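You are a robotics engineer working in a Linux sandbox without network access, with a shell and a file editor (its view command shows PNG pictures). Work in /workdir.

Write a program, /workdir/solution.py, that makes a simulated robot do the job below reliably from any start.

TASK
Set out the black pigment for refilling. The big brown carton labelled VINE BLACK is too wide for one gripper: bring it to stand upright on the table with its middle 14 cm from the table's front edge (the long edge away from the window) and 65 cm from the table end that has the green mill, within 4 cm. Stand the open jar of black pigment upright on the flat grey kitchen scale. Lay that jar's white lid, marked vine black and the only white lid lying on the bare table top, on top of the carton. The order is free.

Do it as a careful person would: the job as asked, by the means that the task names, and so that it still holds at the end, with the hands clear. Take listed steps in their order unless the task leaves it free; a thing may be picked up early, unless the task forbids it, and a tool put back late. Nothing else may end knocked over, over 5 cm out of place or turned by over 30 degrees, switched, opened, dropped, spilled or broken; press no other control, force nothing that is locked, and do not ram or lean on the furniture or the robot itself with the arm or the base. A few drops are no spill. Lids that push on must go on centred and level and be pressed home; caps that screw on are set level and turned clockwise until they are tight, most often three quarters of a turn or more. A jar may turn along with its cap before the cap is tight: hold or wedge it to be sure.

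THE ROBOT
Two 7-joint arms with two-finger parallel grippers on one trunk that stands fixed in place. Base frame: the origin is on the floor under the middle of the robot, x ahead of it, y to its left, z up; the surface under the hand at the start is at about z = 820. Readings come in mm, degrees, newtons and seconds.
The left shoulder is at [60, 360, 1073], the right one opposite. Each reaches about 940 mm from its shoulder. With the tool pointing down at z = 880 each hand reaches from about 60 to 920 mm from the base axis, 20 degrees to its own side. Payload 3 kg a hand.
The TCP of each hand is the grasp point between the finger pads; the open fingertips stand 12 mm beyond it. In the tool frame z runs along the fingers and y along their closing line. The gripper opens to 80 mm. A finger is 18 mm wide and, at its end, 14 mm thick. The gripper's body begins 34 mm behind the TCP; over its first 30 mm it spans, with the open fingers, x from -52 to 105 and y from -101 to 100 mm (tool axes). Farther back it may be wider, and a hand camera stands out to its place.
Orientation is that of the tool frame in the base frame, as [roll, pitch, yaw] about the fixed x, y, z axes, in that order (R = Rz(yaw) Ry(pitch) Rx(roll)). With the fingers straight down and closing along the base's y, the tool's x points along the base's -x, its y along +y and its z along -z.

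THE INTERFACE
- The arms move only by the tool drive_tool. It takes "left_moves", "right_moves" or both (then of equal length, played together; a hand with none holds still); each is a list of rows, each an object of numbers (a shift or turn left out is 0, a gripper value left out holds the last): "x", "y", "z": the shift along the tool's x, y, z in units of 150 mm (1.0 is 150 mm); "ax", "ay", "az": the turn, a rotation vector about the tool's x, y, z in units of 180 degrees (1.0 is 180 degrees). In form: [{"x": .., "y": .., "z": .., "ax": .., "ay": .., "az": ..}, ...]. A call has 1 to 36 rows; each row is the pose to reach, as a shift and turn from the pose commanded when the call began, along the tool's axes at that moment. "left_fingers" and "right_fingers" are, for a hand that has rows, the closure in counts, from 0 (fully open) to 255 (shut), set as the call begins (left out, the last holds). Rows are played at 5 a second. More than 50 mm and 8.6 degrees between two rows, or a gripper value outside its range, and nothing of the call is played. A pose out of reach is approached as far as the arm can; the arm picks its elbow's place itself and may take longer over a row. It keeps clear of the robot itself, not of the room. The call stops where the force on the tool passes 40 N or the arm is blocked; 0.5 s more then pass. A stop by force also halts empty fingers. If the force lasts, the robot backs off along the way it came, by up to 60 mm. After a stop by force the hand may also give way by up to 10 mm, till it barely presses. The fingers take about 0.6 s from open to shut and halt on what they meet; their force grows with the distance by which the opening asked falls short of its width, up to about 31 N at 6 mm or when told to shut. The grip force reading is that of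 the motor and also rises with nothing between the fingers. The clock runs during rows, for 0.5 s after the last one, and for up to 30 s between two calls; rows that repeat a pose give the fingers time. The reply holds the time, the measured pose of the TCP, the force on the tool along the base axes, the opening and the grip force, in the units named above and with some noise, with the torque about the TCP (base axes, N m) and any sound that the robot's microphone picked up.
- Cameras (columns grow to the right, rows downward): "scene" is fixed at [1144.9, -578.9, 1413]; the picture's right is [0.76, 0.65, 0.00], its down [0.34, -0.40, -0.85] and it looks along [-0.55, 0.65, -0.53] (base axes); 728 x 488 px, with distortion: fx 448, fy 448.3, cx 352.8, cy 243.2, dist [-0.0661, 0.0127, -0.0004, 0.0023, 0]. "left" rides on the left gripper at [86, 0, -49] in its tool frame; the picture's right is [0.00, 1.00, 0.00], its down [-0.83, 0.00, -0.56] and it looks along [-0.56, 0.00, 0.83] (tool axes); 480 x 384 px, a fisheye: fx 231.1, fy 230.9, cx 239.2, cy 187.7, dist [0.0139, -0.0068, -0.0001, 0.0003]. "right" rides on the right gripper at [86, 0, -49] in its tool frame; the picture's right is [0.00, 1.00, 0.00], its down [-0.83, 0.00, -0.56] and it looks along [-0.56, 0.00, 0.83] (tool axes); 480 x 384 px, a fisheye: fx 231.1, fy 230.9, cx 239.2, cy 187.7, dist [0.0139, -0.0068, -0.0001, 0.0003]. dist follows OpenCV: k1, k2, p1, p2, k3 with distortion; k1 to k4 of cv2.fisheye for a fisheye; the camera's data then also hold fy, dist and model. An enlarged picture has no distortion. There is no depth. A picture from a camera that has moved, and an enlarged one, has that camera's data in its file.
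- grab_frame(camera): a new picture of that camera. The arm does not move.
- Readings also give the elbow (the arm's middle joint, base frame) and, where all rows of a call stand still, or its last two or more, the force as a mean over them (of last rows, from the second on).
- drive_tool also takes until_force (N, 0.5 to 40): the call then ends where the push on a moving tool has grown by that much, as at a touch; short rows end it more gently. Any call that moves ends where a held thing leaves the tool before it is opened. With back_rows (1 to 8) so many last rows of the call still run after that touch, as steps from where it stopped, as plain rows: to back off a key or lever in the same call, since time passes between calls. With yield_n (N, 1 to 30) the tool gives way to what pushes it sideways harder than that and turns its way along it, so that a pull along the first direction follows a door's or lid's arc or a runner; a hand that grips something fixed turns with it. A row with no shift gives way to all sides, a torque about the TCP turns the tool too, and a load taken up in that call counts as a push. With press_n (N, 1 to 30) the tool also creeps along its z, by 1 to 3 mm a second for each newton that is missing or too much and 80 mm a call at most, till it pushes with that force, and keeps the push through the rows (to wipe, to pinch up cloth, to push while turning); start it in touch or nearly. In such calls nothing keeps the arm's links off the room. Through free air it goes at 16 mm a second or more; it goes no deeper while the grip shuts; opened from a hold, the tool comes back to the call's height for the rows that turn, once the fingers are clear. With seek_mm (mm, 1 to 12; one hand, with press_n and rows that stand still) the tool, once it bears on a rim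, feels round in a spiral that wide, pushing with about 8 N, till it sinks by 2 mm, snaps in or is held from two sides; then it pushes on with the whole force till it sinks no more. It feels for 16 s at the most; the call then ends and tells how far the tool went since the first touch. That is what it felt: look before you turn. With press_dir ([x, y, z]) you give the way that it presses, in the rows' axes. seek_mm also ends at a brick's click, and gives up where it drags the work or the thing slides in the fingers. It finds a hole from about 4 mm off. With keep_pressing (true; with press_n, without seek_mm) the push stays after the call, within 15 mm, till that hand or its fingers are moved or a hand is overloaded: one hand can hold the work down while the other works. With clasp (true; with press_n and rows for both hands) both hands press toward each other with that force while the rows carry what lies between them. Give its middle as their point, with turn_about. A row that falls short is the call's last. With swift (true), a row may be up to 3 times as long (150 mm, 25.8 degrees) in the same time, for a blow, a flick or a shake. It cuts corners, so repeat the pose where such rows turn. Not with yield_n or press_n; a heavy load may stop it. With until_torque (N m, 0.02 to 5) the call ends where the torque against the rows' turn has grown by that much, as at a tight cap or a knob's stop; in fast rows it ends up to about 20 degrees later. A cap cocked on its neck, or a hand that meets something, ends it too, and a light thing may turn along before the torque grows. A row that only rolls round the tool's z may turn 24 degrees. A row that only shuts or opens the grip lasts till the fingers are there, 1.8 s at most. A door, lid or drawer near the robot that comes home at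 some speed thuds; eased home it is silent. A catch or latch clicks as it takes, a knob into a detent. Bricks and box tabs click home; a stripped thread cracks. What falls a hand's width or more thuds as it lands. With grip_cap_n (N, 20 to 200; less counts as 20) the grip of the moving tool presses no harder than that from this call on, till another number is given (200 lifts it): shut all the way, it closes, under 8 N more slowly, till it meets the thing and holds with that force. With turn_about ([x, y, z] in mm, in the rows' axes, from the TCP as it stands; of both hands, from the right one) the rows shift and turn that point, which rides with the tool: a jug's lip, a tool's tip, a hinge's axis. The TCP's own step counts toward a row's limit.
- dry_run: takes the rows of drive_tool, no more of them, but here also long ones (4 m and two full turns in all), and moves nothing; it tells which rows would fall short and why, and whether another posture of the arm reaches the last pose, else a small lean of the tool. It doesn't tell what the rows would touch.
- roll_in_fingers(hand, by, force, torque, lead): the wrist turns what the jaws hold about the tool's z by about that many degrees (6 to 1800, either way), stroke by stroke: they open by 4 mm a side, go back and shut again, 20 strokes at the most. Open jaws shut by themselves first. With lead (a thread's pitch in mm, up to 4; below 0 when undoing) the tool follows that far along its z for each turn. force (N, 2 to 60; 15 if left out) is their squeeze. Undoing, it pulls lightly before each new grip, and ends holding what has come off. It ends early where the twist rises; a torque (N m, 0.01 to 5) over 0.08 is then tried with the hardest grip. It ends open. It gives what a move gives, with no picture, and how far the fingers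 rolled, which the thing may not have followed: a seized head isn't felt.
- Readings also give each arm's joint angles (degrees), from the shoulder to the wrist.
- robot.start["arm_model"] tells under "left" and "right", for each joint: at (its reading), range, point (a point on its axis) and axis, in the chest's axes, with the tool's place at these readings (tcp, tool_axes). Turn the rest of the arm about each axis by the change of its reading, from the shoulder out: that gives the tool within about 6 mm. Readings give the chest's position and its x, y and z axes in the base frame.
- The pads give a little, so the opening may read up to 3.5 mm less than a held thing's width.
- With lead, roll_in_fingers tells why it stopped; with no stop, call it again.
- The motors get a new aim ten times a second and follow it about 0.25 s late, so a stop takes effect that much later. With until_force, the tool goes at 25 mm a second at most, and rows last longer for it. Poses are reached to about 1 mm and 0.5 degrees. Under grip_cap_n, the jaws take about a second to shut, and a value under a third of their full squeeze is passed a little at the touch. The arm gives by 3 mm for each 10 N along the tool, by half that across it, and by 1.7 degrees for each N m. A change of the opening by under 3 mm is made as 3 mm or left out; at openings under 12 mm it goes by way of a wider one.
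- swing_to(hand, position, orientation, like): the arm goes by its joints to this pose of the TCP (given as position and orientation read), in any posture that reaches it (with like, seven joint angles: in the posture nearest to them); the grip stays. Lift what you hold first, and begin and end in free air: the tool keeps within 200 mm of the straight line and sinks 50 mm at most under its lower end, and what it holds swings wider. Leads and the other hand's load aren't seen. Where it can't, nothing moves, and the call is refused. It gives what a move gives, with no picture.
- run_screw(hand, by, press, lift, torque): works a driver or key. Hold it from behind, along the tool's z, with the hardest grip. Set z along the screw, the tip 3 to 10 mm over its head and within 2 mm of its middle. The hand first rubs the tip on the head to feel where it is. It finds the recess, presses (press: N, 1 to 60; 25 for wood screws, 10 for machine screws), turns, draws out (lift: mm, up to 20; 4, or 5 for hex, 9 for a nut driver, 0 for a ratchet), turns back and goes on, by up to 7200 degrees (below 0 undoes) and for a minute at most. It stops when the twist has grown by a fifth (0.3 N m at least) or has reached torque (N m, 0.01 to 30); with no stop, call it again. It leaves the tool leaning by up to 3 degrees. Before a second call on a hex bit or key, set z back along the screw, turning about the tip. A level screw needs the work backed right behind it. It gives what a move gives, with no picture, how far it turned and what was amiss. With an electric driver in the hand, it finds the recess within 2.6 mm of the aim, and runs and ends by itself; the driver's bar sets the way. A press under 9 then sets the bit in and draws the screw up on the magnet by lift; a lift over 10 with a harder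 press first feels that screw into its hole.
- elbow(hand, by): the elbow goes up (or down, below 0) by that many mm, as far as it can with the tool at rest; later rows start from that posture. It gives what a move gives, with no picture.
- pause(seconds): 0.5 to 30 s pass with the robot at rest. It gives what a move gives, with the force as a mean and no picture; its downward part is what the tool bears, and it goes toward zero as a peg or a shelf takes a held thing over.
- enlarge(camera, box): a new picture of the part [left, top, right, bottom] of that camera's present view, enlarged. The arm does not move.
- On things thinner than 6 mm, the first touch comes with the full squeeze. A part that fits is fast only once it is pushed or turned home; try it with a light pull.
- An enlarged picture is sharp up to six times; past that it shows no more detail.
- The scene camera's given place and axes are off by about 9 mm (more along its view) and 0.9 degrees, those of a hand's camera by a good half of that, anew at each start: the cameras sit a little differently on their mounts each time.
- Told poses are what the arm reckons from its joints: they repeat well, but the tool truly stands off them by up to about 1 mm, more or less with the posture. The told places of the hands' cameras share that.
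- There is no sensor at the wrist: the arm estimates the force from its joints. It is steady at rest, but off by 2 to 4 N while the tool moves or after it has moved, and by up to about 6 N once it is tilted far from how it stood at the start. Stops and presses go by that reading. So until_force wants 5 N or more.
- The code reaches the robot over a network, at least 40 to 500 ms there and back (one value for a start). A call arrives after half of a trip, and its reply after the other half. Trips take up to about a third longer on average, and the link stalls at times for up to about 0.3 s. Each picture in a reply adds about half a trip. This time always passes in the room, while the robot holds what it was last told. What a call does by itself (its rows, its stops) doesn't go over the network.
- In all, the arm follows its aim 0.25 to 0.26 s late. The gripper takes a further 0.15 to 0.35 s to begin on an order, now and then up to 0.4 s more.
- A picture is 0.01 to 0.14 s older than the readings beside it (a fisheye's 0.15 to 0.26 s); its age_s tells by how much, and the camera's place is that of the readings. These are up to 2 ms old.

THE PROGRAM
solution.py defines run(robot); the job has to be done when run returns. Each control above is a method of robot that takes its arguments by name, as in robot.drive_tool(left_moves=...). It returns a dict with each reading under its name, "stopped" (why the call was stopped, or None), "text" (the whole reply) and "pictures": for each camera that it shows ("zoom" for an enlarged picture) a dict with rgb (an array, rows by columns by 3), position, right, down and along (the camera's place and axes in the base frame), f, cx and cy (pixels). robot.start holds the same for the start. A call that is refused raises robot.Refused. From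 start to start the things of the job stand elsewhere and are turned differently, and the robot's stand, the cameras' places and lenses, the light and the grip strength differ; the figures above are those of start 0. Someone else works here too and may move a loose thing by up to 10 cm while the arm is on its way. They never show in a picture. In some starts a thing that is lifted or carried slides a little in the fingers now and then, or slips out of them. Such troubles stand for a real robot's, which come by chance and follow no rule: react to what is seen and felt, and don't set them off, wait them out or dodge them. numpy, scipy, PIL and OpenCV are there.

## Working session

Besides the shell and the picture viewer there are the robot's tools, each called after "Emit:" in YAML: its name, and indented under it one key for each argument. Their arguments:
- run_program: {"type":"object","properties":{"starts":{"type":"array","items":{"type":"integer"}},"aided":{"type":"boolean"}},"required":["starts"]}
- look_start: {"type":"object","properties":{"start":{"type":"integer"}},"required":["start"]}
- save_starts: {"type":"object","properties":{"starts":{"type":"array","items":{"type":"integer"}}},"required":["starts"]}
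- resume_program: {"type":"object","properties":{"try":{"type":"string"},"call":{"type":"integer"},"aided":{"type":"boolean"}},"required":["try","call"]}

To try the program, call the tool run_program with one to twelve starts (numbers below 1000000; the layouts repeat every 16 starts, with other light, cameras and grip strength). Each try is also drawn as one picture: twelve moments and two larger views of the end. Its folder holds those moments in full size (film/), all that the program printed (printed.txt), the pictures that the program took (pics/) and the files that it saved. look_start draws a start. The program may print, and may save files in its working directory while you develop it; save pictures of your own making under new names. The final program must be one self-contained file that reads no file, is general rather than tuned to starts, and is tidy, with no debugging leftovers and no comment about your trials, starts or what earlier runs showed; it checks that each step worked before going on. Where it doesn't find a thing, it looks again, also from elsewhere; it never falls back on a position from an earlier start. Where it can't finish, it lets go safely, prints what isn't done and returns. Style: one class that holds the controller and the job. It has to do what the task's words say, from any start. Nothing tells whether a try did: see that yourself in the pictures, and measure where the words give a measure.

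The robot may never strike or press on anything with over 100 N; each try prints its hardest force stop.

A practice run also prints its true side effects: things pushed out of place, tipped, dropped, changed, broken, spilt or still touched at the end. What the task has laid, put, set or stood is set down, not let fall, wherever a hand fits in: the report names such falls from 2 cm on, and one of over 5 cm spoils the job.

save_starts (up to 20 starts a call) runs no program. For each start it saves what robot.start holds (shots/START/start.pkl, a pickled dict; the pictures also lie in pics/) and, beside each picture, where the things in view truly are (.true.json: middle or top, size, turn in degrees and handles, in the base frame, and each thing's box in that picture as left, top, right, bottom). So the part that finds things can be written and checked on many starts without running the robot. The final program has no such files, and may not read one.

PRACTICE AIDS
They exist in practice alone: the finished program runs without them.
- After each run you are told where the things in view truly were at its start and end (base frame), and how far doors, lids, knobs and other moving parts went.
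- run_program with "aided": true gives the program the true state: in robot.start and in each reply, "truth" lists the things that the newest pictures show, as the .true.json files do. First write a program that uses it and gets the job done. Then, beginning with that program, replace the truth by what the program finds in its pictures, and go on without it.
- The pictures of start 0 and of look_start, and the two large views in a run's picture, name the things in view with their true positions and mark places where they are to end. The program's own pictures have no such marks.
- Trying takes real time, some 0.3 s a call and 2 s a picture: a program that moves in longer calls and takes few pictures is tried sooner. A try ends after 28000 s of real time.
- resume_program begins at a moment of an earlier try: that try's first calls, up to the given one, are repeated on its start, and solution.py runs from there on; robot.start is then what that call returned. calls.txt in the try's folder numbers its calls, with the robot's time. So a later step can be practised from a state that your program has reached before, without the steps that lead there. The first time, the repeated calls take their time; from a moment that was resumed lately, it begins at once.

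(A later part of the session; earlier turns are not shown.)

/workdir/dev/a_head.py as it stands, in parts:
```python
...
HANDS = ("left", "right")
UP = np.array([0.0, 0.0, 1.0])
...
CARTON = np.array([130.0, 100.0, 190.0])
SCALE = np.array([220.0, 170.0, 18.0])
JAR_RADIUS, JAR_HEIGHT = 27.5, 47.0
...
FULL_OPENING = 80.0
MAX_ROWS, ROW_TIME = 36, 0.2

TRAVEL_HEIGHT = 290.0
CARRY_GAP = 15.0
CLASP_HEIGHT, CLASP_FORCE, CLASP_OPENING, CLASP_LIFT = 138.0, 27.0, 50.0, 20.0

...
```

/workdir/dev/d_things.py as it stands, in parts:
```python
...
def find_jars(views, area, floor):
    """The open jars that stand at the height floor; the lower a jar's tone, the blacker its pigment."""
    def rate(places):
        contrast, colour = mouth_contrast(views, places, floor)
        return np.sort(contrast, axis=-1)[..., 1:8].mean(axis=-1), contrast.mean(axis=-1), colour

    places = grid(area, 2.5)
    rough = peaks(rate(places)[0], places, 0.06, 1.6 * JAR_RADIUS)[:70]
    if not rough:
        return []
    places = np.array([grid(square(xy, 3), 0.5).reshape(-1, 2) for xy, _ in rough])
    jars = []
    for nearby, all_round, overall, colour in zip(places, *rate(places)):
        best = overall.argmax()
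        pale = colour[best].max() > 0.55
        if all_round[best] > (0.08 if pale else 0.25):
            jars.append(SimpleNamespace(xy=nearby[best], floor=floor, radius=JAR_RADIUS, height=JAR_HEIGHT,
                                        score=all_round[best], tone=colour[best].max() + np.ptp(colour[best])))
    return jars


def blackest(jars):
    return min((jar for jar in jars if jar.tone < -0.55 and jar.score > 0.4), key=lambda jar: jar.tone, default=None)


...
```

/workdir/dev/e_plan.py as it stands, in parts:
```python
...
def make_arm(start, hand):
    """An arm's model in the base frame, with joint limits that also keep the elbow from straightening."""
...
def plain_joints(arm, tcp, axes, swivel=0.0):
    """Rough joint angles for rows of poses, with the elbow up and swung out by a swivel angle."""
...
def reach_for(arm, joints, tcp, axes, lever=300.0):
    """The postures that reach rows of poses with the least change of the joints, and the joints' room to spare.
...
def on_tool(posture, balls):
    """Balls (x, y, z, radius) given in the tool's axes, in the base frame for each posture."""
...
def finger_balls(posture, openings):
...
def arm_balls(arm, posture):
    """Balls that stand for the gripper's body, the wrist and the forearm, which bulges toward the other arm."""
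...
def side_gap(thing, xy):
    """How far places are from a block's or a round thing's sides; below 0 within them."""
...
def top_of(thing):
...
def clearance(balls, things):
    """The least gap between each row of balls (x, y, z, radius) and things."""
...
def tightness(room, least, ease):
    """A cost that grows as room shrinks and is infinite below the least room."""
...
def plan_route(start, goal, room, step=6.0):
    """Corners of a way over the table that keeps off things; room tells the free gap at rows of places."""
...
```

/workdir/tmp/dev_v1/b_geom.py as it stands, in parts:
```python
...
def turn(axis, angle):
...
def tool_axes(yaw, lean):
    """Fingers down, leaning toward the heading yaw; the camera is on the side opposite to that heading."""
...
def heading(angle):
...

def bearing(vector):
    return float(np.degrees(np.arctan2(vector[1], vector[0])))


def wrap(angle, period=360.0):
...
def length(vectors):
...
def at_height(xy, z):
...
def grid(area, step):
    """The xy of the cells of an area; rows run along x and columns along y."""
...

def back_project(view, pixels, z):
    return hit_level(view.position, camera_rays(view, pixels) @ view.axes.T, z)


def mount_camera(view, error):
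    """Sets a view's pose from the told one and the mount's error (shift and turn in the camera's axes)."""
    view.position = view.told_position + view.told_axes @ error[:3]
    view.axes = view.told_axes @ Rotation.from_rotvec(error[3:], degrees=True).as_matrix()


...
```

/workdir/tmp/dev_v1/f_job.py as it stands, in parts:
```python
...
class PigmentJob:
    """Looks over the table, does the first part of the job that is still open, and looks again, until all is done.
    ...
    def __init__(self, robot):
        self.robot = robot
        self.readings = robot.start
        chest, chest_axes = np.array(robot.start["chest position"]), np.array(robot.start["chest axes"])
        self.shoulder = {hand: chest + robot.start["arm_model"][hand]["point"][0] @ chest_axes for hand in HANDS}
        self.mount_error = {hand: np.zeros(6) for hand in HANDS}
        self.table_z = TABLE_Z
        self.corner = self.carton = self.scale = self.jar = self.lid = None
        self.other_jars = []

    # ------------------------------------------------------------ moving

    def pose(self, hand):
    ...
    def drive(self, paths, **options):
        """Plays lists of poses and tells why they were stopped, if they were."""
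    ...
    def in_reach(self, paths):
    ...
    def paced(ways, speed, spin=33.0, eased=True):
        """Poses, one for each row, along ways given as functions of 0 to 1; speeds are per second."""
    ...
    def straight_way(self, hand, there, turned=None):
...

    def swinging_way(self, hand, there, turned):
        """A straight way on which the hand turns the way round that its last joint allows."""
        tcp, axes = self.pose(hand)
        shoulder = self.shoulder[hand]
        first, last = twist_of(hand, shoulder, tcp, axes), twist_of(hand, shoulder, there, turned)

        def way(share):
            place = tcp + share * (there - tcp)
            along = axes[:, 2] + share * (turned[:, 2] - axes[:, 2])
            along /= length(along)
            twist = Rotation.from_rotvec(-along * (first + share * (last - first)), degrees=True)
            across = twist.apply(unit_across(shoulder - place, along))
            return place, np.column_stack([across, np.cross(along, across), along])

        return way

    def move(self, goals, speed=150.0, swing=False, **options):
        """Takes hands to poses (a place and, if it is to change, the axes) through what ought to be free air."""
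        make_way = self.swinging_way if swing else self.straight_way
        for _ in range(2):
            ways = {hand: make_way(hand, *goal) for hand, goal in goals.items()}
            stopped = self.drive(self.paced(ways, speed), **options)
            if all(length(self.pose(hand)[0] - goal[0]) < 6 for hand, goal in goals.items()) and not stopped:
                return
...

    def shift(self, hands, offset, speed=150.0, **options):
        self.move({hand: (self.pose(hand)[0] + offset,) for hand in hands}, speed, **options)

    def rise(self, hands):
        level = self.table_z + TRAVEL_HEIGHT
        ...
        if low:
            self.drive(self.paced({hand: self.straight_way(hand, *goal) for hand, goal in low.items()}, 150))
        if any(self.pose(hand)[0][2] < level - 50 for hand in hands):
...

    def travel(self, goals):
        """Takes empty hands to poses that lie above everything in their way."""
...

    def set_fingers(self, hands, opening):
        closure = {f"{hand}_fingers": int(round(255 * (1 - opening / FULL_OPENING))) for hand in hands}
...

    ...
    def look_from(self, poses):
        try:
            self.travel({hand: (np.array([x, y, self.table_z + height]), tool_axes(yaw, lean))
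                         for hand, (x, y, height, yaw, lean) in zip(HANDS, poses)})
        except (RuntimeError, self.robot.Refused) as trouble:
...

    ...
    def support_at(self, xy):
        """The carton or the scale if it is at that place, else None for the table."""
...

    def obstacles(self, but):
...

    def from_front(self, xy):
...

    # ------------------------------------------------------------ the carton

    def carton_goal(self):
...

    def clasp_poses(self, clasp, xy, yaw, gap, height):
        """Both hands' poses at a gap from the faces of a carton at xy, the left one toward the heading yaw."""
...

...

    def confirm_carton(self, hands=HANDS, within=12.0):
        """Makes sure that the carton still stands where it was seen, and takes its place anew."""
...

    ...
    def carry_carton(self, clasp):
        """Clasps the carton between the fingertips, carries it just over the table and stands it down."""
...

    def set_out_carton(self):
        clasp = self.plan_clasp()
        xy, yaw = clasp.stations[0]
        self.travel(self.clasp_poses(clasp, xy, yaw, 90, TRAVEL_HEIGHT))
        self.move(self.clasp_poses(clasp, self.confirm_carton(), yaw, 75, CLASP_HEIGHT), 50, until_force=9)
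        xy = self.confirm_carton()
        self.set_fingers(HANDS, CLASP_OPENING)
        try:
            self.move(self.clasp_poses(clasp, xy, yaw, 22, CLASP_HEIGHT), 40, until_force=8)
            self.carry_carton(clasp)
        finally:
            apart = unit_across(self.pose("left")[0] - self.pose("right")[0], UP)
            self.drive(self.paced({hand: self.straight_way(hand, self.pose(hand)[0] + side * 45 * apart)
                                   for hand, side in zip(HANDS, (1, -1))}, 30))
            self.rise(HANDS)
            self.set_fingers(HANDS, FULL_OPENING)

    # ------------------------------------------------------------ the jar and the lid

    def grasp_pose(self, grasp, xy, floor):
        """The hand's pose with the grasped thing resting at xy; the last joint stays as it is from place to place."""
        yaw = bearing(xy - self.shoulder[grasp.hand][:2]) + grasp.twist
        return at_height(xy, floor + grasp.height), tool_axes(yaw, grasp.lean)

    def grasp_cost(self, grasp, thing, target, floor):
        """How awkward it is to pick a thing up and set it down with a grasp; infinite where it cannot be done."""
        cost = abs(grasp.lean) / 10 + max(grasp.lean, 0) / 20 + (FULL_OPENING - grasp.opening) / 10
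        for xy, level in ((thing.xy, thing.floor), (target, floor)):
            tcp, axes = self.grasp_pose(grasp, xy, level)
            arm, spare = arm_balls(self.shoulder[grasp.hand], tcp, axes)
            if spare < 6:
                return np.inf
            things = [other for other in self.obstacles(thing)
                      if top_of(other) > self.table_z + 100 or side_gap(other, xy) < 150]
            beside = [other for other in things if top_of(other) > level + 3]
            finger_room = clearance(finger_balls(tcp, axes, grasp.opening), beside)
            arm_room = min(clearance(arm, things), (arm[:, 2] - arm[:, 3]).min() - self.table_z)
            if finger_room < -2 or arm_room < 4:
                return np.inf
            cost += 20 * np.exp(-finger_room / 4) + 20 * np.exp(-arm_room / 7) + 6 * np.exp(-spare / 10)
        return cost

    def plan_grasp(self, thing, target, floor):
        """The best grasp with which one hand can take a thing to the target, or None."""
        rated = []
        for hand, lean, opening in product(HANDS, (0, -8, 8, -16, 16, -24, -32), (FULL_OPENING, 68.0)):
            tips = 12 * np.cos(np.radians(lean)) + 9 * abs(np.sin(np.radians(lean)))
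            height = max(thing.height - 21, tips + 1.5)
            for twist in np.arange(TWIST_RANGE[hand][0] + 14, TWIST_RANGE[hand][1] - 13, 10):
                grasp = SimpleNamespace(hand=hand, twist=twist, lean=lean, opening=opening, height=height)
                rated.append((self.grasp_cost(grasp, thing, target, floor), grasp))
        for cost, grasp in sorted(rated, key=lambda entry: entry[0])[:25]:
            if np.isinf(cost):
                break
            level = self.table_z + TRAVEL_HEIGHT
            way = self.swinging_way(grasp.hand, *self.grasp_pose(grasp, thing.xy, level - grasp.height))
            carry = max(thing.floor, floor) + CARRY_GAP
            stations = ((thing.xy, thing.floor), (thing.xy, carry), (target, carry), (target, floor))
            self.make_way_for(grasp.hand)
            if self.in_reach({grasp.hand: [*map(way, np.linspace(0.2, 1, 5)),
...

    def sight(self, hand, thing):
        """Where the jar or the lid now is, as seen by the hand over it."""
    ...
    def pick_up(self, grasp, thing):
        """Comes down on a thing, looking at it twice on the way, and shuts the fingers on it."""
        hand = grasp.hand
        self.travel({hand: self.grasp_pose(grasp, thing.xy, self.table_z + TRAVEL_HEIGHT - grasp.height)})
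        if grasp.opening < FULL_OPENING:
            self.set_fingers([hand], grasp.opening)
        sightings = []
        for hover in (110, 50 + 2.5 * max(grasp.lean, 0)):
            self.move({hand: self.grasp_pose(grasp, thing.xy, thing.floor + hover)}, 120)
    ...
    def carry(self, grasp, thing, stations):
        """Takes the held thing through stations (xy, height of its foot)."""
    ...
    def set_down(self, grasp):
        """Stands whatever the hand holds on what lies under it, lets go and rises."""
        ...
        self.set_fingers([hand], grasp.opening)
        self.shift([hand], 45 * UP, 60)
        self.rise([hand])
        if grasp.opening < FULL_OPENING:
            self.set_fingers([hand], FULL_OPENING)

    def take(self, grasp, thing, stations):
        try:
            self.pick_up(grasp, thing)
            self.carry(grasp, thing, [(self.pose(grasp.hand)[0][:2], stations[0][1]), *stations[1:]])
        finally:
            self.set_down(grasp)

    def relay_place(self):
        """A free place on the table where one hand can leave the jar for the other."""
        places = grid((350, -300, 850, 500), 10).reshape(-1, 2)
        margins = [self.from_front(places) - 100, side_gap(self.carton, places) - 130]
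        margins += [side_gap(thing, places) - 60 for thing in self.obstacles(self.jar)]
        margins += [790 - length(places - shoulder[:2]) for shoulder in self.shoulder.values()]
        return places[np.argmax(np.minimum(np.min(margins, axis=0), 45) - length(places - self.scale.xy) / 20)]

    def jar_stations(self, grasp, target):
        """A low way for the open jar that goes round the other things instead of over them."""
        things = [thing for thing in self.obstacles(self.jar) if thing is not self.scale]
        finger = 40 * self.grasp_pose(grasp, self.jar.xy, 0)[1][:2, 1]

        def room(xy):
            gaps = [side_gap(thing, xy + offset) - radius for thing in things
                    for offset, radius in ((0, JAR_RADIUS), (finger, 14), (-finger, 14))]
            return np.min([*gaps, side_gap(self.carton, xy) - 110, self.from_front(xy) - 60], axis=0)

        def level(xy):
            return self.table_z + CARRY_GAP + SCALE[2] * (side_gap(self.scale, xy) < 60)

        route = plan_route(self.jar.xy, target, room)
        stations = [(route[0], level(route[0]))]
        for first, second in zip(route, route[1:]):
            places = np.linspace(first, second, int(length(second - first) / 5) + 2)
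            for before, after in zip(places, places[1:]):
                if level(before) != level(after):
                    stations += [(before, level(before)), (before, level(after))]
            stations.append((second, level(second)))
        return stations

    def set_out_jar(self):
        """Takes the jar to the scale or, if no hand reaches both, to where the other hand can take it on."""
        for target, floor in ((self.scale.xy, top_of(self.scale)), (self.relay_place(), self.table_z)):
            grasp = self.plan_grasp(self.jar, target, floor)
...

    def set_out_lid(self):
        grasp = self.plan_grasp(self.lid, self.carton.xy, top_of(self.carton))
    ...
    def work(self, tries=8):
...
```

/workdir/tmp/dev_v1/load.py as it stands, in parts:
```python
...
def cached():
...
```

```bash
cd /workdir && python3 - <<'EOF'
s=open('dev/d_things.py').read()
s=s.replace("0.06, 1.6 * JAR_RADIUS)","0.06, 1.75 * JAR_RADIUS)").replace("jar.score > 0.4)","jar.score > 0.5)")
open('dev/d_things.py','w').write(s)
s=open('dev/f_job.py').read()
def cut(s,a,b,new):
    i=s.index(a); j=s.index(b,i); return s[:i]+new+s[j:]
s=cut(s,"        chest, chest_axes = np.array(robot","        self.mount_error =",'''        self.arm = {hand: make_arm(robot.start, hand) for hand in HANDS}
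''')
s=s.replace("        self.other_jars = []\n","        self.other_jars = []\n        self.tried_grasps, self.tried_clasps = [], []\n")
s=cut(s,"    def swinging_way(","    def move(","")
s=s.replace("def move(self, goals, speed=150.0, swing=False, **options)","def move(self, goals, speed, **options)")
s=s.replace("        make_way = self.swinging_way if swing else self.straight_way\n","").replace("make_way(hand, *goal)","self.straight_way(hand, *goal)")
s=cut(s,"    def shift(","    def rise(","")
s=cut(s,"    def travel(","    def set_fingers(",'''    def postures(self, hand, paths, swivel=0.0):
        """An arm's postures along equally long lists of poses: one posture for each step, with a row for each list."""
        arm, postures = self.arm[hand], []
        for poses in zip(*paths):
            tcp, axes = (np.array(part) for part in zip(*poses))
            joints = postures[-1].joints if postures else plain_joints(arm, tcp, axes, swivel)
            postures.append(reach_for(arm, joints, tcp, axes))
        return postures

    def swing(self, hand, pose, swivel=0.0):
        """Takes an empty hand to a pose that lies above everything in its way, into the posture that plans count on."""
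        self.rise([hand])
        self.readings = self.robot.swing_to(
            hand=hand, position=pose[0].tolist(), like=self.postures(hand, [[pose]], swivel)[0].joints[0].tolist(),
            orientation=Rotation.from_matrix(pose[1]).as_euler("xyz", degrees=True).tolist())
        if self.readings["stopped"]:
            raise RuntimeError(self.readings["stopped"])

    def make_way_for(self, hand):
        """Draws the other hand back to its own side, its camera toward the work."""
        other = HANDS[1 - HANDS.index(hand)]
        side = self.arm[other].side
        aside = np.array([480.0, side * 440.0, self.table_z + 360])
        if length(self.pose(other)[0] - aside) > 20:
            self.swing(other, (aside, tool_axes(-side * 90, 10)))

    def swing_both(self, poses, swivels=(0.0, 0.0)):
        self.rise(HANDS)
        try:
            self.swing("left", poses["left"], swivels[0])
        except self.robot.Refused:
            self.make_way_for("left")
            self.swing("left", poses["left"], swivels[0])
        self.swing("right", poses["right"], swivels[1])

''')
s=s.replace('''            self.travel({hand: (np.array([x, y, self.table_z + height]), tool_axes(yaw, lean))
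                         for hand,''','''            self.swing_both({hand: (np.array([x, y, self.table_z + height]), tool_axes(yaw, lean))
                             for hand,''')
s=s.replace('''    # ------------------------------------------------------------ the carton
''','''    def strain(self, hand, posture, things):
        """How near each row of a posture comes to the joints' ends, to the table and to things."""
        balls = arm_balls(self.arm[hand], posture)
        room = np.minimum(clearance(balls, things), (balls[..., 2] - balls[..., 3]).min(axis=1) - self.table_z)
        return tightness(posture.spare, 1, 4) + tightness(room, 4, 7)

    # ------------------------------------------------------------ the carton
''')
s=cut(s,"    def clasp_poses(","    def confirm_carton(",'''    def clasp_poses(self, clasp, xy, yaw, gap, raised=False):
        """Both hands' poses at a gap from the faces of a carton at xy, the left one toward the heading yaw."""
        height, lean = (TRAVEL_HEIGHT, 40) if raised else (CLASP_HEIGHT, clasp.lean)
        return {hand: (at_height(xy + (clasp.half + gap) * heading(side), self.table_z + height), tool_axes(side, -lean))
                for hand, side in zip(HANDS, (yaw, yaw - 180))}

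    def clasp_paths(self, clasp):
        first, last = clasp.stations[0], clasp.stations[-1]
        steps = [(*first, CLASP_GAP, True), (*first, CLASP_GAP), *((*station, 15) for station in clasp.stations),
                 (*last, CLASP_GAP), (*last, CLASP_GAP, True)]
        poses = [self.clasp_poses(clasp, *step) for step in steps]
        return {hand: [pose[hand] for pose in poses] for hand in HANDS}

    def carton_route(self):
        """Places along a way for the carton, no more than one call's carry apart."""
        things = [thing for thing in self.obstacles(self.carton) if self.support_at(thing.xy) is not self.carton]
        route = plan_route(self.carton.xy, self.carton_goal(), lambda xy: np.min(
            [self.from_front(xy) + 20] + [side_gap(thing, xy) for thing in things], axis=0) - length(CARTON[:2]) / 2)
        places = [route[0]]
        for first, second in zip(route, route[1:]):
            places += list(np.linspace(first, second, int(length(second - first) / 125) + 2)[1:])
        return places

    def plan_clasp(self):
        """Which faces to clasp, how to lean the hands and hold the elbows, and the stations (xy, yaw) of the carry."""
        places, clasps = self.carton_route(), []
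        done = np.cumsum([0, *length(np.diff(places, axis=0))])
        for face, lean, squaring in product((0, 1), (76, 68, 60, 52), (0.0, 0.5, 1.0)):
            yaw = 90 + wrap(self.carton.yaw + 90 * face - 90, 180)
            swing = np.clip(squaring * (self.corner.yaw + 90 - yaw), -done[-1] / 4.5, done[-1] / 4.5)
            cost = (76 - lean) / 4 + abs(yaw - 90) / 20 + abs(swing) / 40 + 2 * self.tried_clasps.count((face, lean))
            clasps.append(SimpleNamespace(face=face, half=CARTON[face] / 2, lean=lean, cost=cost, swivels=[],
                                          stations=list(zip(places, yaw + swing * done / done[-1]))))
        paths, swivels = [self.clasp_paths(clasp) for clasp in clasps], (0, 30, -30, 60)
        for hand in HANDS:
            strains = np.array([abs(swivel) / 100 + np.max([
                self.strain(hand, posture, self.obstacles(self.carton))
                for posture in self.postures(hand, [path[hand] for path in paths], swivel)], axis=0) for swivel in swivels])
            for clasp, strain in zip(clasps, strains.T):
                clasp.cost += strain.min()
                clasp.swivels.append(swivels[strain.argmin()])
        best = min(clasps, key=lambda clasp: clasp.cost)
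        if np.isinf(best.cost):
            raise RuntimeError("the hands cannot reach round the carton")
        return best

''')
s=cut(s,"    def set_out_carton(","    # ------------------------------------------------------------ the jar and",'''    def set_out_carton(self):
        clasp = self.plan_clasp()
        xy, yaw = clasp.stations[0]
        self.swing_both(self.clasp_poses(clasp, xy, yaw, CLASP_GAP, raised=True), clasp.swivels)
        if not self.in_reach(self.clasp_paths(clasp)):
            self.tried_clasps.append((clasp.face, clasp.lean))
            raise RuntimeError("the arms would fall short")
        xy = self.confirm_carton()
        try:
            self.move(self.clasp_poses(clasp, xy, yaw, CLASP_GAP), 50, until_force=10)
            xy = self.confirm_carton()
            self.set_fingers(HANDS, CLASP_OPENING)
            self.move(self.clasp_poses(clasp, xy, yaw, 22), 40, until_force=8)
            self.carry_carton(clasp)
        finally:
            left, right = (self.pose(hand)[0][:2] for hand in HANDS)
            for raised, speed in ((False, 30), (True, 100)):
                self.glide(self.clasp_poses(clasp, (left + right) / 2, bearing(left - right), CLASP_GAP, raised), speed)
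            self.set_fingers(HANDS, FULL_OPENING)

''')
s=cut(s,"    def move(","    def postures(",'''    def glide(self, goals, speed, **options):
        """Drives hands straight to poses (a place and, if they are to change, the axes); tells why they were stopped."""
        ways = {hand: self.straight_way(hand, *goal) for hand, goal in goals.items()}
        return self.drive(self.paced(ways, speed), **options)

    def move(self, goals, speed, **options):
        """Takes hands to poses through what ought to be free air; one light touch may be the force reading's noise."""
        for _ in range(2):
            stopped = self.glide(goals, speed, **options)
            if all(length(self.pose(hand)[0] - goal[0]) < 6 for hand, goal in goals.items()) and not stopped:
                return
            if stopped and "as was asked" not in stopped:
                break
        raise RuntimeError(stopped or "a hand fell short of its pose")

    def rise(self, hands):
        level = self.table_z + TRAVEL_HEIGHT
        low = {hand: (at_height(self.pose(hand)[0], level),) for hand in hands if self.pose(hand)[0][2] < level - 20}
        if low:
            self.glide(low, 150)
        if any(self.pose(hand)[0][2] < level - 50 for hand in hands):
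            raise RuntimeError("a hand could not rise")

''')
s=cut(s,"    def grasp_pose(","    def sight(",'''    def grasp_pose(self, grasp, xy, floor):
        """The hand's pose with the grasped thing resting at xy; the last joint stays as it is from place to place."""
        yaw = bearing(xy - self.arm[grasp.hand].points[0, :2]) + grasp.twist
        return at_height(xy, floor + grasp.height), tool_axes(yaw, grasp.lean)

    def entry_pose(self, grasp, xy):
        """The hand's pose at the height of travel over xy, drawn in as far as that height demands."""
        shoulder = self.arm[grasp.hand].points[0, :2]
        nearer = shoulder + (xy - shoulder) * min(1.0, HIGH_REACH / length(xy - shoulder))
        return self.grasp_pose(grasp, nearer, self.table_z + TRAVEL_HEIGHT - grasp.height)

    def rate_grasps(self, hand, thing, target, floor):
        """The grasps with which a hand might take a thing to the target, each with a cost for how awkward it is."""
        grasps = []
        for twist, lean, opening in product(range(0, 360, 10), (0, -8, 8, -16, 16, -24, -32), (FULL_OPENING, 68.0)):
            tips = 12 * np.cos(np.radians(lean)) + 9 * abs(np.sin(np.radians(lean)))
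            cost = abs(lean) / 10 + max(lean, 0) / 20 + (FULL_OPENING - opening) / 10
            cost += sum(4 * np.exp(-(wrap(twist - tried.twist) / 25) ** 2 - ((lean - tried.lean) / 12) ** 2)
                        for tried in self.tried_grasps if tried.hand == hand)
            grasps.append(SimpleNamespace(hand=hand, twist=twist, lean=lean, opening=opening, cost=cost,
                                          height=max(thing.height - 21, tips + 1.5)))
        stations = ((thing.xy, thing.floor + LOOK_GAP), (thing.xy, thing.floor), (thing.xy, floor + CARRY_GAP),
                    (target, floor))
        entry, *postures = self.postures(hand, [
            [self.entry_pose(grasp, thing.xy), *(self.grasp_pose(grasp, *station) for station in stations)]
            for grasp in grasps])
        strains, squeezes = [tightness(entry.spare, 1, 2)], []
        for (xy, level), posture in zip(stations, postures):
            things = [other for other in self.obstacles(thing)
                      if top_of(other) > self.table_z + 100 or side_gap(other, xy) < 150]
            beside = [other for other in things if top_of(other) > level + 3]
            strains.append(self.strain(hand, posture, things))
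            squeezes.append(tightness(clearance(finger_balls(posture, [grasp.opening for grasp in grasps]), beside), -2, 4))
        for grasp, cost in zip(grasps, np.max(strains, axis=0) + np.max(squeezes, axis=0)):
            grasp.cost += cost
        return grasps

    def plan_grasp(self, thing, target, floor):
        """The best grasp with which one hand can take a thing to the target, or None."""
        hands = [hand for hand in HANDS if length([thing.xy, target] - self.arm[hand].points[0, :2]).max() < 900]
        grasps = [grasp for hand in hands for grasp in self.rate_grasps(hand, thing, target, floor)]
        return min((grasp for grasp in grasps if np.isfinite(grasp.cost)), key=lambda grasp: grasp.cost, default=None)

''')
s=s.replace("        self.travel({hand: self.grasp_pose(grasp, thing.xy, self.table_z + TRAVEL_HEIGHT - grasp.height)})\n","")
s=s.replace("for hover in (110, 50","for hover in (LOOK_GAP, 50")
s=s.replace('''        self.shift([hand], 45 * UP, 60)
        self.rise([hand])
''','''        tcp = self.pose(hand)[0]
        self.glide({hand: (at_height(tcp, max(tcp[2] + 30, self.table_z + 150)),)}, 90)
        self.glide({hand: self.entry_pose(grasp, tcp[:2])}, 150)
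''')
s=cut(s,"    def take(","    def set_out_jar(",'''    def take(self, grasp, thing, stations):
        self.make_way_for(grasp.hand)
        self.tried_grasps.append(grasp)
        self.swing(grasp.hand, self.entry_pose(grasp, thing.xy))
        if not self.in_reach({grasp.hand: [self.grasp_pose(grasp, *station)
                                           for station in [(thing.xy, thing.floor), *stations][:MAX_ROWS]]}):
            raise RuntimeError("the arm would fall short")
        try:
            self.pick_up(grasp, thing)
            self.carry(grasp, thing, [(self.pose(grasp.hand)[0][:2], stations[0][1]), *stations[1:]])
            self.tried_grasps.clear()
        finally:
            self.set_down(grasp)

    def relay_place(self):
        """A free place on the table, near the scale, where one hand can leave the jar for the other."""
        places = grid((350, -300, 850, 500), 15).reshape(-1, 2)
        margins = [self.from_front(places) - 80, side_gap(self.carton, places) - 105]
        margins += [side_gap(thing, places) - 55 for thing in self.obstacles(self.jar)]
        cost = tightness(np.min(margins, axis=0), 0, 12) + length(places - self.scale.xy) / 100
        for hand in HANDS:
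            upright = SimpleNamespace(hand=hand, twist=0, lean=0, height=JAR_HEIGHT / 2)
            paths = [[self.grasp_pose(upright, xy, self.table_z + gap) for gap in (LOOK_GAP, 0)] for xy in places]
            cost += np.max([self.strain(hand, posture, [self.carton]) for posture in self.postures(hand, paths)], axis=0)
        if np.isinf(cost.min()):
            raise RuntimeError("there is no free place that both hands reach")
        return places[cost.argmin()]

    def jar_stations(self, grasp, target):
        """A low way for the open jar that goes round the other things instead of over them."""
        arm, things = self.arm[grasp.hand], [thing for thing in self.obstacles(self.jar) if thing is not self.scale]
        shoulder = arm.points[0, :2]
        reach = length([self.jar.xy, target] - shoulder).max() + 30
        posture, = self.postures(grasp.hand, [[self.grasp_pose(grasp, self.jar.xy, self.table_z + CARRY_GAP)]])
        bulk = arm_balls(arm, posture)[0]
        load = np.vstack([[*posture.tcp[0], JAR_RADIUS], on_tool(posture, [(0, 33, 0, 14), (0, -33, 0, 14)])[0]])

        def room(places):
            swings = turn("z", bearing(places - shoulder)[:, None] - bearing(self.jar.xy - shoulder))[:, :2, :2]
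            gaps = [self.from_front(places) - 60, reach - length(places - shoulder)]
            for balls, others in ((load, things), (bulk, [self.carton])):
                moved = np.tile(balls, (len(places), 1, 1))
                moved[..., :2] = places[:, None] + (balls[:, :2] - self.jar.xy) @ swings.transpose(0, 2, 1)
                gaps.append(clearance(moved, others))
            return np.min(gaps, axis=0)

        def level(xy):
            return self.table_z + CARRY_GAP + SCALE[2] * (side_gap(self.scale, xy) < 60)

        route = plan_route(self.jar.xy, target, room)
        stations = [(route[0], level(route[0]))]
        for first, second in zip(route, route[1:]):
            places = np.linspace(first, second, int(length(second - first) / 5) + 2)
            for before, after in zip(places, places[1:]):
                if level(before) != level(after):
                    stations += [(before, level(before)), (before, level(after))]
            stations.append((second, level(second)))
        return stations

''')
s=cut(s,"        for target, floor in ((self.scale.xy","    def set_out_lid(",'''        target = self.scale.xy
        grasp = self.plan_grasp(self.jar, target, top_of(self.scale))
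        if not grasp:
            target = self.relay_place()
            grasp = self.plan_grasp(self.jar, target, self.table_z)
        if not grasp:
            raise RuntimeError("no hand can get at the jar")
        self.take(grasp, self.jar, self.jar_stations(grasp, target))

''')
open('dev/f_job.py','w').write(s)
s=open('dev/a_head.py').read()
s=s.replace('''TRAVEL_HEIGHT = 290.0
CARRY_GAP = 15.0
CLASP_HEIGHT, CLASP_FORCE, CLASP_OPENING, CLASP_LIFT = 138.0, 27.0, 50.0, 20.0''','''TRAVEL_HEIGHT, HIGH_REACH = 290.0, 700.0
LOOK_GAP, CARRY_GAP = 105.0, 15.0
CLASP_HEIGHT, CLASP_GAP, CLASP_OPENING, CLASP_LIFT, CLASP_FORCE = 138.0, 55.0, 50.0, 20.0, 27.0''')
open('dev/a_head.py','w').write(s)
s=open('dev/b_geom.py').read()
s=s.replace("def bearing(vector):\n    return float(np.degrees(np.arctan2(vector[1], vector[0])))","def bearing(vectors):\n    return np.degrees(np.arctan2(vectors[..., 1], vectors[..., 0]))")
s=cut(s,"def back_project(","def mount_camera(","")
open('dev/b_geom.py','w').write(s)
EOF
cat > tmp/t5.py <<'EOF'
exec(open('/workdir/dev/load.py').read())
import os
if not os.path.exists('tmp/clusters.pkl'):
    C={}
    for name,V,T,z,A,e in cached():
        J=find_jars(V,(250,-560,1040,720),z); b=blackest(J); f=np.array(T['table front']['top'][:2])
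        C[int(name.split('start')[1])%16]=[j.xy-f for j in J if j is not b]
    pickle.dump(C,open('tmp/clusters.pkl','wb'))
C=pickle.load(open('tmp/clusters.pkl','rb'))
def setup(n):
    st=pickle.load(open(f'/workdir/shots/{n}/start.pkl','rb')); T={}
    for fn in sorted(glob.glob(f'shots/{n}/pics/*.true.json'))[::-1]:
        d=json.load(open(fn))
        for t in (d if isinstance(d,list) else d['things']): T.setdefault(t['name'],t)
    f=np.array(T['table front']['top'][:2]); z=820.
    j=PigmentJob(SimpleNamespace(start=st)); j.corner=SimpleNamespace(xy=f-[125,1000],yaw=0.)
    rnd=lambda xy,r,h:SimpleNamespace(xy=np.array(xy[:2],float),floor=z,radius=r,height=h)
    j.carton=SimpleNamespace(xy=np.array(T['stock carton']['centre'][:2]),yaw=wrap(T['stock carton']['yaw'],180),size=CARTON,floor=z)
    j.scale=SimpleNamespace(xy=j.corner.xy+[385,580],yaw=-3.,size=SCALE,floor=z)
    j.jar=rnd(T['pigment jar']['centre'],27.5,47); j.lid=rnd(j.corner.xy+[370,760],28,10)
    j.other_jars=[rnd(f+p,27.5,47) for p in C.get(n,C[4])]
    return j
if __name__=='__main__':
  for n in (map(int,sys.argv[1:]) if sys.argv[1:] else range(16)):
    j=setup(n); z=820; t=time.time()
    f=lambda g: g and '%s/%d/%d/%d c%.1f'%(g.hand[0],g.twist,g.lean,g.opening,g.cost)
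    print(n,'carton',j.carton.xy.astype(int),int(j.carton.yaw),end=' ')
    try:
        c=j.plan_clasp(); print('face',c.face,'lean',c.lean,c.swivels,'yaw %d>%d'%(c.stations[0][1],c.stations[-1][1]),'c%.1f'%c.cost,end=' | ')
        j.carton.yaw+=c.stations[-1][1]-c.stations[0][1]
    except RuntimeError as e: print(e,end=' | ')
    j.carton.xy=j.carton_goal()
    print('lid',f(j.plan_grasp(j.lid,j.carton.xy,z+190)),end=' | '); j.lid.xy=j.carton.xy; j.lid.floor=z+190
    print('direct',f(j.plan_grasp(j.jar,j.scale.xy,z+18)),end=' '); r=j.relay_place()
    g=j.plan_grasp(j.jar,r,z); print('relay',r-j.corner.xy,f(g),g and len(j.jar_stations(g,r)),end=' | '); j.jar.xy=r
    g=j.plan_grasp(j.jar,j.scale.xy,z+18); print(f(g),g and [(s[0]-j.corner.xy).astype(int).tolist() for s in j.jar_stations(g,j.scale.xy)][1:-1],'%.0fs'%(time.time()-t))
EOF
time python3 tmp/t5.py
```

```text
0 carton [607 -27] 48 the hands cannot reach round the carton | lid l/320/16/80 c3.7 | direct None relay [205. 885.] l/280/0/80 c0.1 3 | r/120/0/80 c0.3 [[307, 783], [339, 727], [339, 727], [349, 711], [385, 609]] 5s
1 carton [546 235] 29 face 1 lean 76 [0, 0] yaw 119>90 c2.3 | lid r/280/-8/80 c1.3 | direct None relay [255. 845.] l/350/0/68 c8.8 4 | r/340/0/80 c0.1 [[327, 773], [344, 728], [344, 728], [369, 665]] 7s
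2 carton [555 122] 55 the hands cannot reach round the carton | lid l/100/-8/80 c1.2 | direct None relay [210. 885.] l/270/0/80 c0.1 3 | r/310/0/80 c0.1 [[336, 741], [339, 731], [339, 731], [384, 615]] 7s
3 carton [580 195] -10 the hands cannot reach round the carton | lid l/320/16/80 c3.7 | direct None relay [235. 855.] l/70/0/80 c0.0 3 | r/10/0/80 c0.3 [[325, 765], [341, 729], [341, 729], [373, 657]] 6s
4 carton [520 218] 89 face 0 lean 76 [0, 30] yaw 89>89 c0.7 | lid l/100/-8/80 c1.2 | direct None relay [225. 870.] l/300/16/80 c4.5 5 | r/20/0/80 c0.0 [[309, 786], [335, 728], [335, 728], [363, 666], [375, 594]] 7s
5 carton [553  85] -12 face 1 lean 76 [0, 30] yaw 78>84 c1.1 | lid l/80/-8/80 c0.9 | direct l/120/-32/80 c5.4 relay [410. 765.] l/80/-8/80 c1.7 5 | r/60/0/80 c0.1 [[408, 725], [408, 725], [404, 591]] 7s
6 carton [569 288] 50 the hands cannot reach round the carton | lid l/100/-8/80 c1.2 | direct None relay [210. 885.] l/280/0/80 c0.1 4 | r/10/0/80 c0.2 [[330, 747], [338, 729], [338, 729], [378, 639]] 7s
7 carton [558  70] -56 the hands cannot reach round the carton | lid l/320/0/80 c1.0 | direct None relay [360. 765.] l/80/0/80 c0.1 3 | r/30/0/80 c0.2 [[371, 726], [371, 726], [408, 603]] 7s
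8 carton [490  82] 12 face 1 lean 76 [0, 0] yaw 102>96 c0.9 | lid l/80/-8/80 c0.9 | direct l/120/-32/80 c5.5 relay [410. 765.] l/80/-8/80 c1.4 5 | r/60/0/80 c0.1 [[407, 726], [407, 726], [398, 585]] 7s
9 carton [606  67] -3 face 1 lean 76 [0, 0] yaw 87>87 c0.2 | lid l/320/16/80 c4.2 | direct None relay [235. 855.] l/60/0/80 c0.3 4 | r/320/0/80 c0.3 [[319, 777], [339, 732], [339, 732], [367, 669]] 6s
10 carton [585  92] -63 face 0 lean 76 [30, 0] yaw 117>103 c2.1 | lid l/100/-8/80 c1.2 | direct None relay [210. 885.] l/280/0/80 c0.1 3 | r/310/0/80 c0.0 [[294, 801], [328, 731], [328, 731], [348, 693]] 7s
11 carton [589 308] -78 face 0 lean 76 [0, 0] yaw 102>102 c0.9 | lid l/110/-24/80 c2.9 | direct None relay [190. 880.] l/320/0/80 c0.7 3 | r/260/0/80 c0.8 [[280, 814], [328, 729], [328, 729], [346, 700]] 7s
12 carton [606  87] -57 the hands cannot reach round the carton | lid l/80/0/80 c0.3 | direct l/130/-32/80 c7.0 relay [195. 895.] l/270/0/80 c0.2 3 | r/130/0/80 c0.3 [[291, 793], [326, 729], [326, 729], [381, 631]] 7s
13 carton [504  70] -23 face 0 lean 52 [-30, 30] yaw 157>157 c13.0 | lid l/80/-8/80 c0.9 | direct l/130/-32/80 c15.1 relay [135. 430.] l/290/0/80 c0.1 13 | r/160/0/80 c0.2 [[293, 439], [293, 439], [333, 442], [381, 556]] 7s
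14 carton [557  56] -30 the hands cannot reach round the carton | lid l/90/-8/80 c0.9 | direct l/130/-32/80 c11.8 relay [135. 430.] l/260/0/80 c0.3 14 | r/60/0/80 c0.2 [[287, 439], [287, 439], [327, 442], [387, 568]] 7s
15 carton [560 174] 25 face 1 lean 76 [0, 0] yaw 115>102 c1.9 | lid l/100/-8/80 c1.2 | direct None relay [255. 855.] l/290/0/80 c1.7 4 | r/330/0/80 c0.1 [[315, 783], [341, 730], [341, 730], [363, 687]] 7s
real	2m33.035s
user	2m40.093s
sys	0m4.993s
```

```bash
cd /workdir && cat > tmp/t13.py <<'EOF'
__name__='x'; exec(open('/workdir/tmp/t5.py').read())
for n,face,lean,sq in ((3,1,76,0),(14,1,76,1),(0,0,68,1)):
    j=setup(n); places=j.carton_route(); done=np.cumsum([0,*length(np.diff(places,axis=0))])
    yaw=90+wrap(j.carton.yaw+90*face-90,180); swing=np.clip(sq*(90-yaw),-done[-1]/4.5,done[-1]/4.5)
    c=SimpleNamespace(half=CARTON[face]/2,lean=lean,stations=list(zip(places,yaw+swing*done/done[-1])))
    print(n,c.stations)
    for h,path in j.clasp_paths(c).items():
        for p,pose in zip(j.postures(h,[path]),path):
            b=arm_balls(j.arm[h],p)
            print('  ',h,p.joints[0].round(),p.spare.round(),(p.tcp[0]-pose[0]).round(1),clearance(b,j.obstacles(j.carton)).round(),(b[...,2]-b[...,3]).min().round())
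EOF
python3 tmp/t13.py
```

```text
3 [(array([580., 195.]), np.float64(80.0)), (array([576.67,  96.67]), np.float64(80.0)), (array([573.33,  -1.67]), np.float64(80.0)), (array([ 570., -100.]), np.float64(80.0))]
   left [ -7.   3.   1. 112.  39.  81.  62.] [57.] [ 0. -0. -0.] [259.] 1103.0
   left [-14.  28.   0. 111.  63.  94.  37.] [63.] [ 0. -0.  0.] [77.] 912.0
   left [-12.  26.   2. 115.  65.  91.  37.] [59.] [ 0. -0. -0.] [89.] 912.0
   left [ -5.  24.   7. 118.  72.  82.  38.] [56.] [0. 0. 0.] [83.] 912.0
   left [  1.  26.  12. 116.  79.  74.  40.] [58.] [ 0. -0.  0.] [96.] 912.0
   left [  8.  30.  16. 111.  85.  65.  42.] [63.] [-0. -0.  0.] [121.] 912.0
   left [  5.  28.  15. 113.  82.  69.  42.] [61.] [-0.  0. -0.] [106.] 912.0
   left [ 15.   9.  11. 107.  44.  60.  84.] [35.] [-0.  0.  0.] [289.] 1103.0
   right [  15.   10.   25.  112.   39.   34. -209.] [-1.] [0.  0.6 0.5] [275.] 1080.0
   right [  26.   23.    8.  120.  127.   55. -209.] [-1.] [ 1.  -1.9 13.5] [135.] 876.0
   right [  51.   28.  -16.  112.  119.   56. -209.] [-1.] [ 0.4 -3.1  2.6] [150.] 868.0
   right [  69.   27.  -44.  124.  122.   69. -209.] [-1.] [1.3 7.5 1.7] [112.] 866.0
   right [  88.   49.  -76.  135.  130.   99. -209.] [-1.] [0.8 8.6 3.2] [105.] 868.0
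   right [  89.   99.  -83.  146.  164.  137. -209.] [-1.] [-25.5   5.5 -33.4] [119.] 838.0
   right [  85.   99.  -82.  148.  164.  144. -209.] [-1.] [-35.4  15.1 -32.3] [123.] 838.0
   right [  51.   99. -130.  134.  164.  169. -209.] [-1.] [-32.7 -73.1 115.4] [375.] 1102.0
14 [(array([557.,  56.]), np.float64(60.0)), (array([520., -50.]), np.float64(84.94933136984776))]
   left [ 7. 13.  3. 98. 37. 86. 61.] [58.] [0. 0. 0.] [244.] 1103.0
   left [-2. 37.  6. 96. 58. 97. 42.] [60.] [0. 0. 0.] [45.] 912.0
   left [  0.  34.   7. 101.  60.  94.  41.] [65.] [-0.  0.  0.] [50.] 912.0
   left [  7.  18.  14. 128.  92.  66.  35.] [46.] [0. 0. 0.] [128.] 912.0
   left [  4.  17.  12. 130.  89.  70.  35.] [44.] [-0. -0.  0.] [121.] 912.0
   left [ 10.  -5.  14. 125.  48.  57.  82.] [37.] [ 0.  0. -0.] [290.] 1103.0
   right [  78.  -18.  -41.  142.   16.   16. -209.] [-1.] [-0.3  0.1 -0. ] [284.] 1101.0
   right [ 146.  -49. -125.  150.  -34.  -33. -209.] [-1.] [-38.9  12.3 -59.3] [123.] 868.0
   right [ 153.  -50. -126.  143.  -31.  -33. -209.] [-1.] [-34.4  11.8 -56.3] [103.] 870.0
   right [ 100.  -99. -106.  142.  -69.   27. -209.] [-1.] [  3.7 -22.7 -23.9] [78.] 896.0
   right [  91.  -99. -107.  145.  -66.   33. -209.] [-1.] [  0.5 -29.9 -33.7] [95.] 882.0
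   right [ 104.  -82.  -71.  136.  -54.   60. -206.] [3.] [-0.  0. -0.] [282.] 1103.0
0 [(array([607., -27.]), np.float64(48.0)), (array([ 570., -100.]), np.float64(66.186957747209))]
   left [ 11.  41.   7.  57.  32. 100.  65.] [21.] [-0.  0.  0.] [244.] 1103.0
   left [  3.  60.  13.  54.  46. 104.  57.] [18.] [0. 0. 0.] [63.] 923.0
   left [ 5. 54. 13. 65. 47. 98. 55.] [29.] [-0.  0. -0.] [68.] 923.0
   left [ 7. 36. 16. 98. 64. 72. 51.] [62.] [ 0. -0. -0.] [115.] 923.0
   left [ 4. 36. 15. 97. 62. 75. 51.] [61.] [-0.  0. -0.] [92.] 923.0
   left [13. 19. 10. 93. 39. 74. 76.] [43.] [ 0.  0. -0.] [278.] 1103.0
   right [  63.  -22.  -36.  147.    8.   14. -209.] [-1.] [-0.  0.  0.] [307.] 1102.0
   right [ 136.  -39. -122.  156.  -23.  -33. -209.] [-1.] [-33.3  12.2 -52.5] [163.] 881.0
   right [ 144.  -40. -124.  149.  -20.  -33. -209.] [-1.] [-28.2  11.5 -47.7] [139.] 885.0
   right [ 103.  -73. -110.  146.  -68.   -3. -209.] [0.] [-0.  0.  0.] [137.] 906.0
   right [  90.  -88. -108.  149.  -77.   13. -209.] [-1.] [-0.  0.  0.] [153.] 907.0
   right [  90.  -72.  -70.  142.  -53.   48. -196.] [13.] [0. 0. 0.] [301.] 1103.0
```

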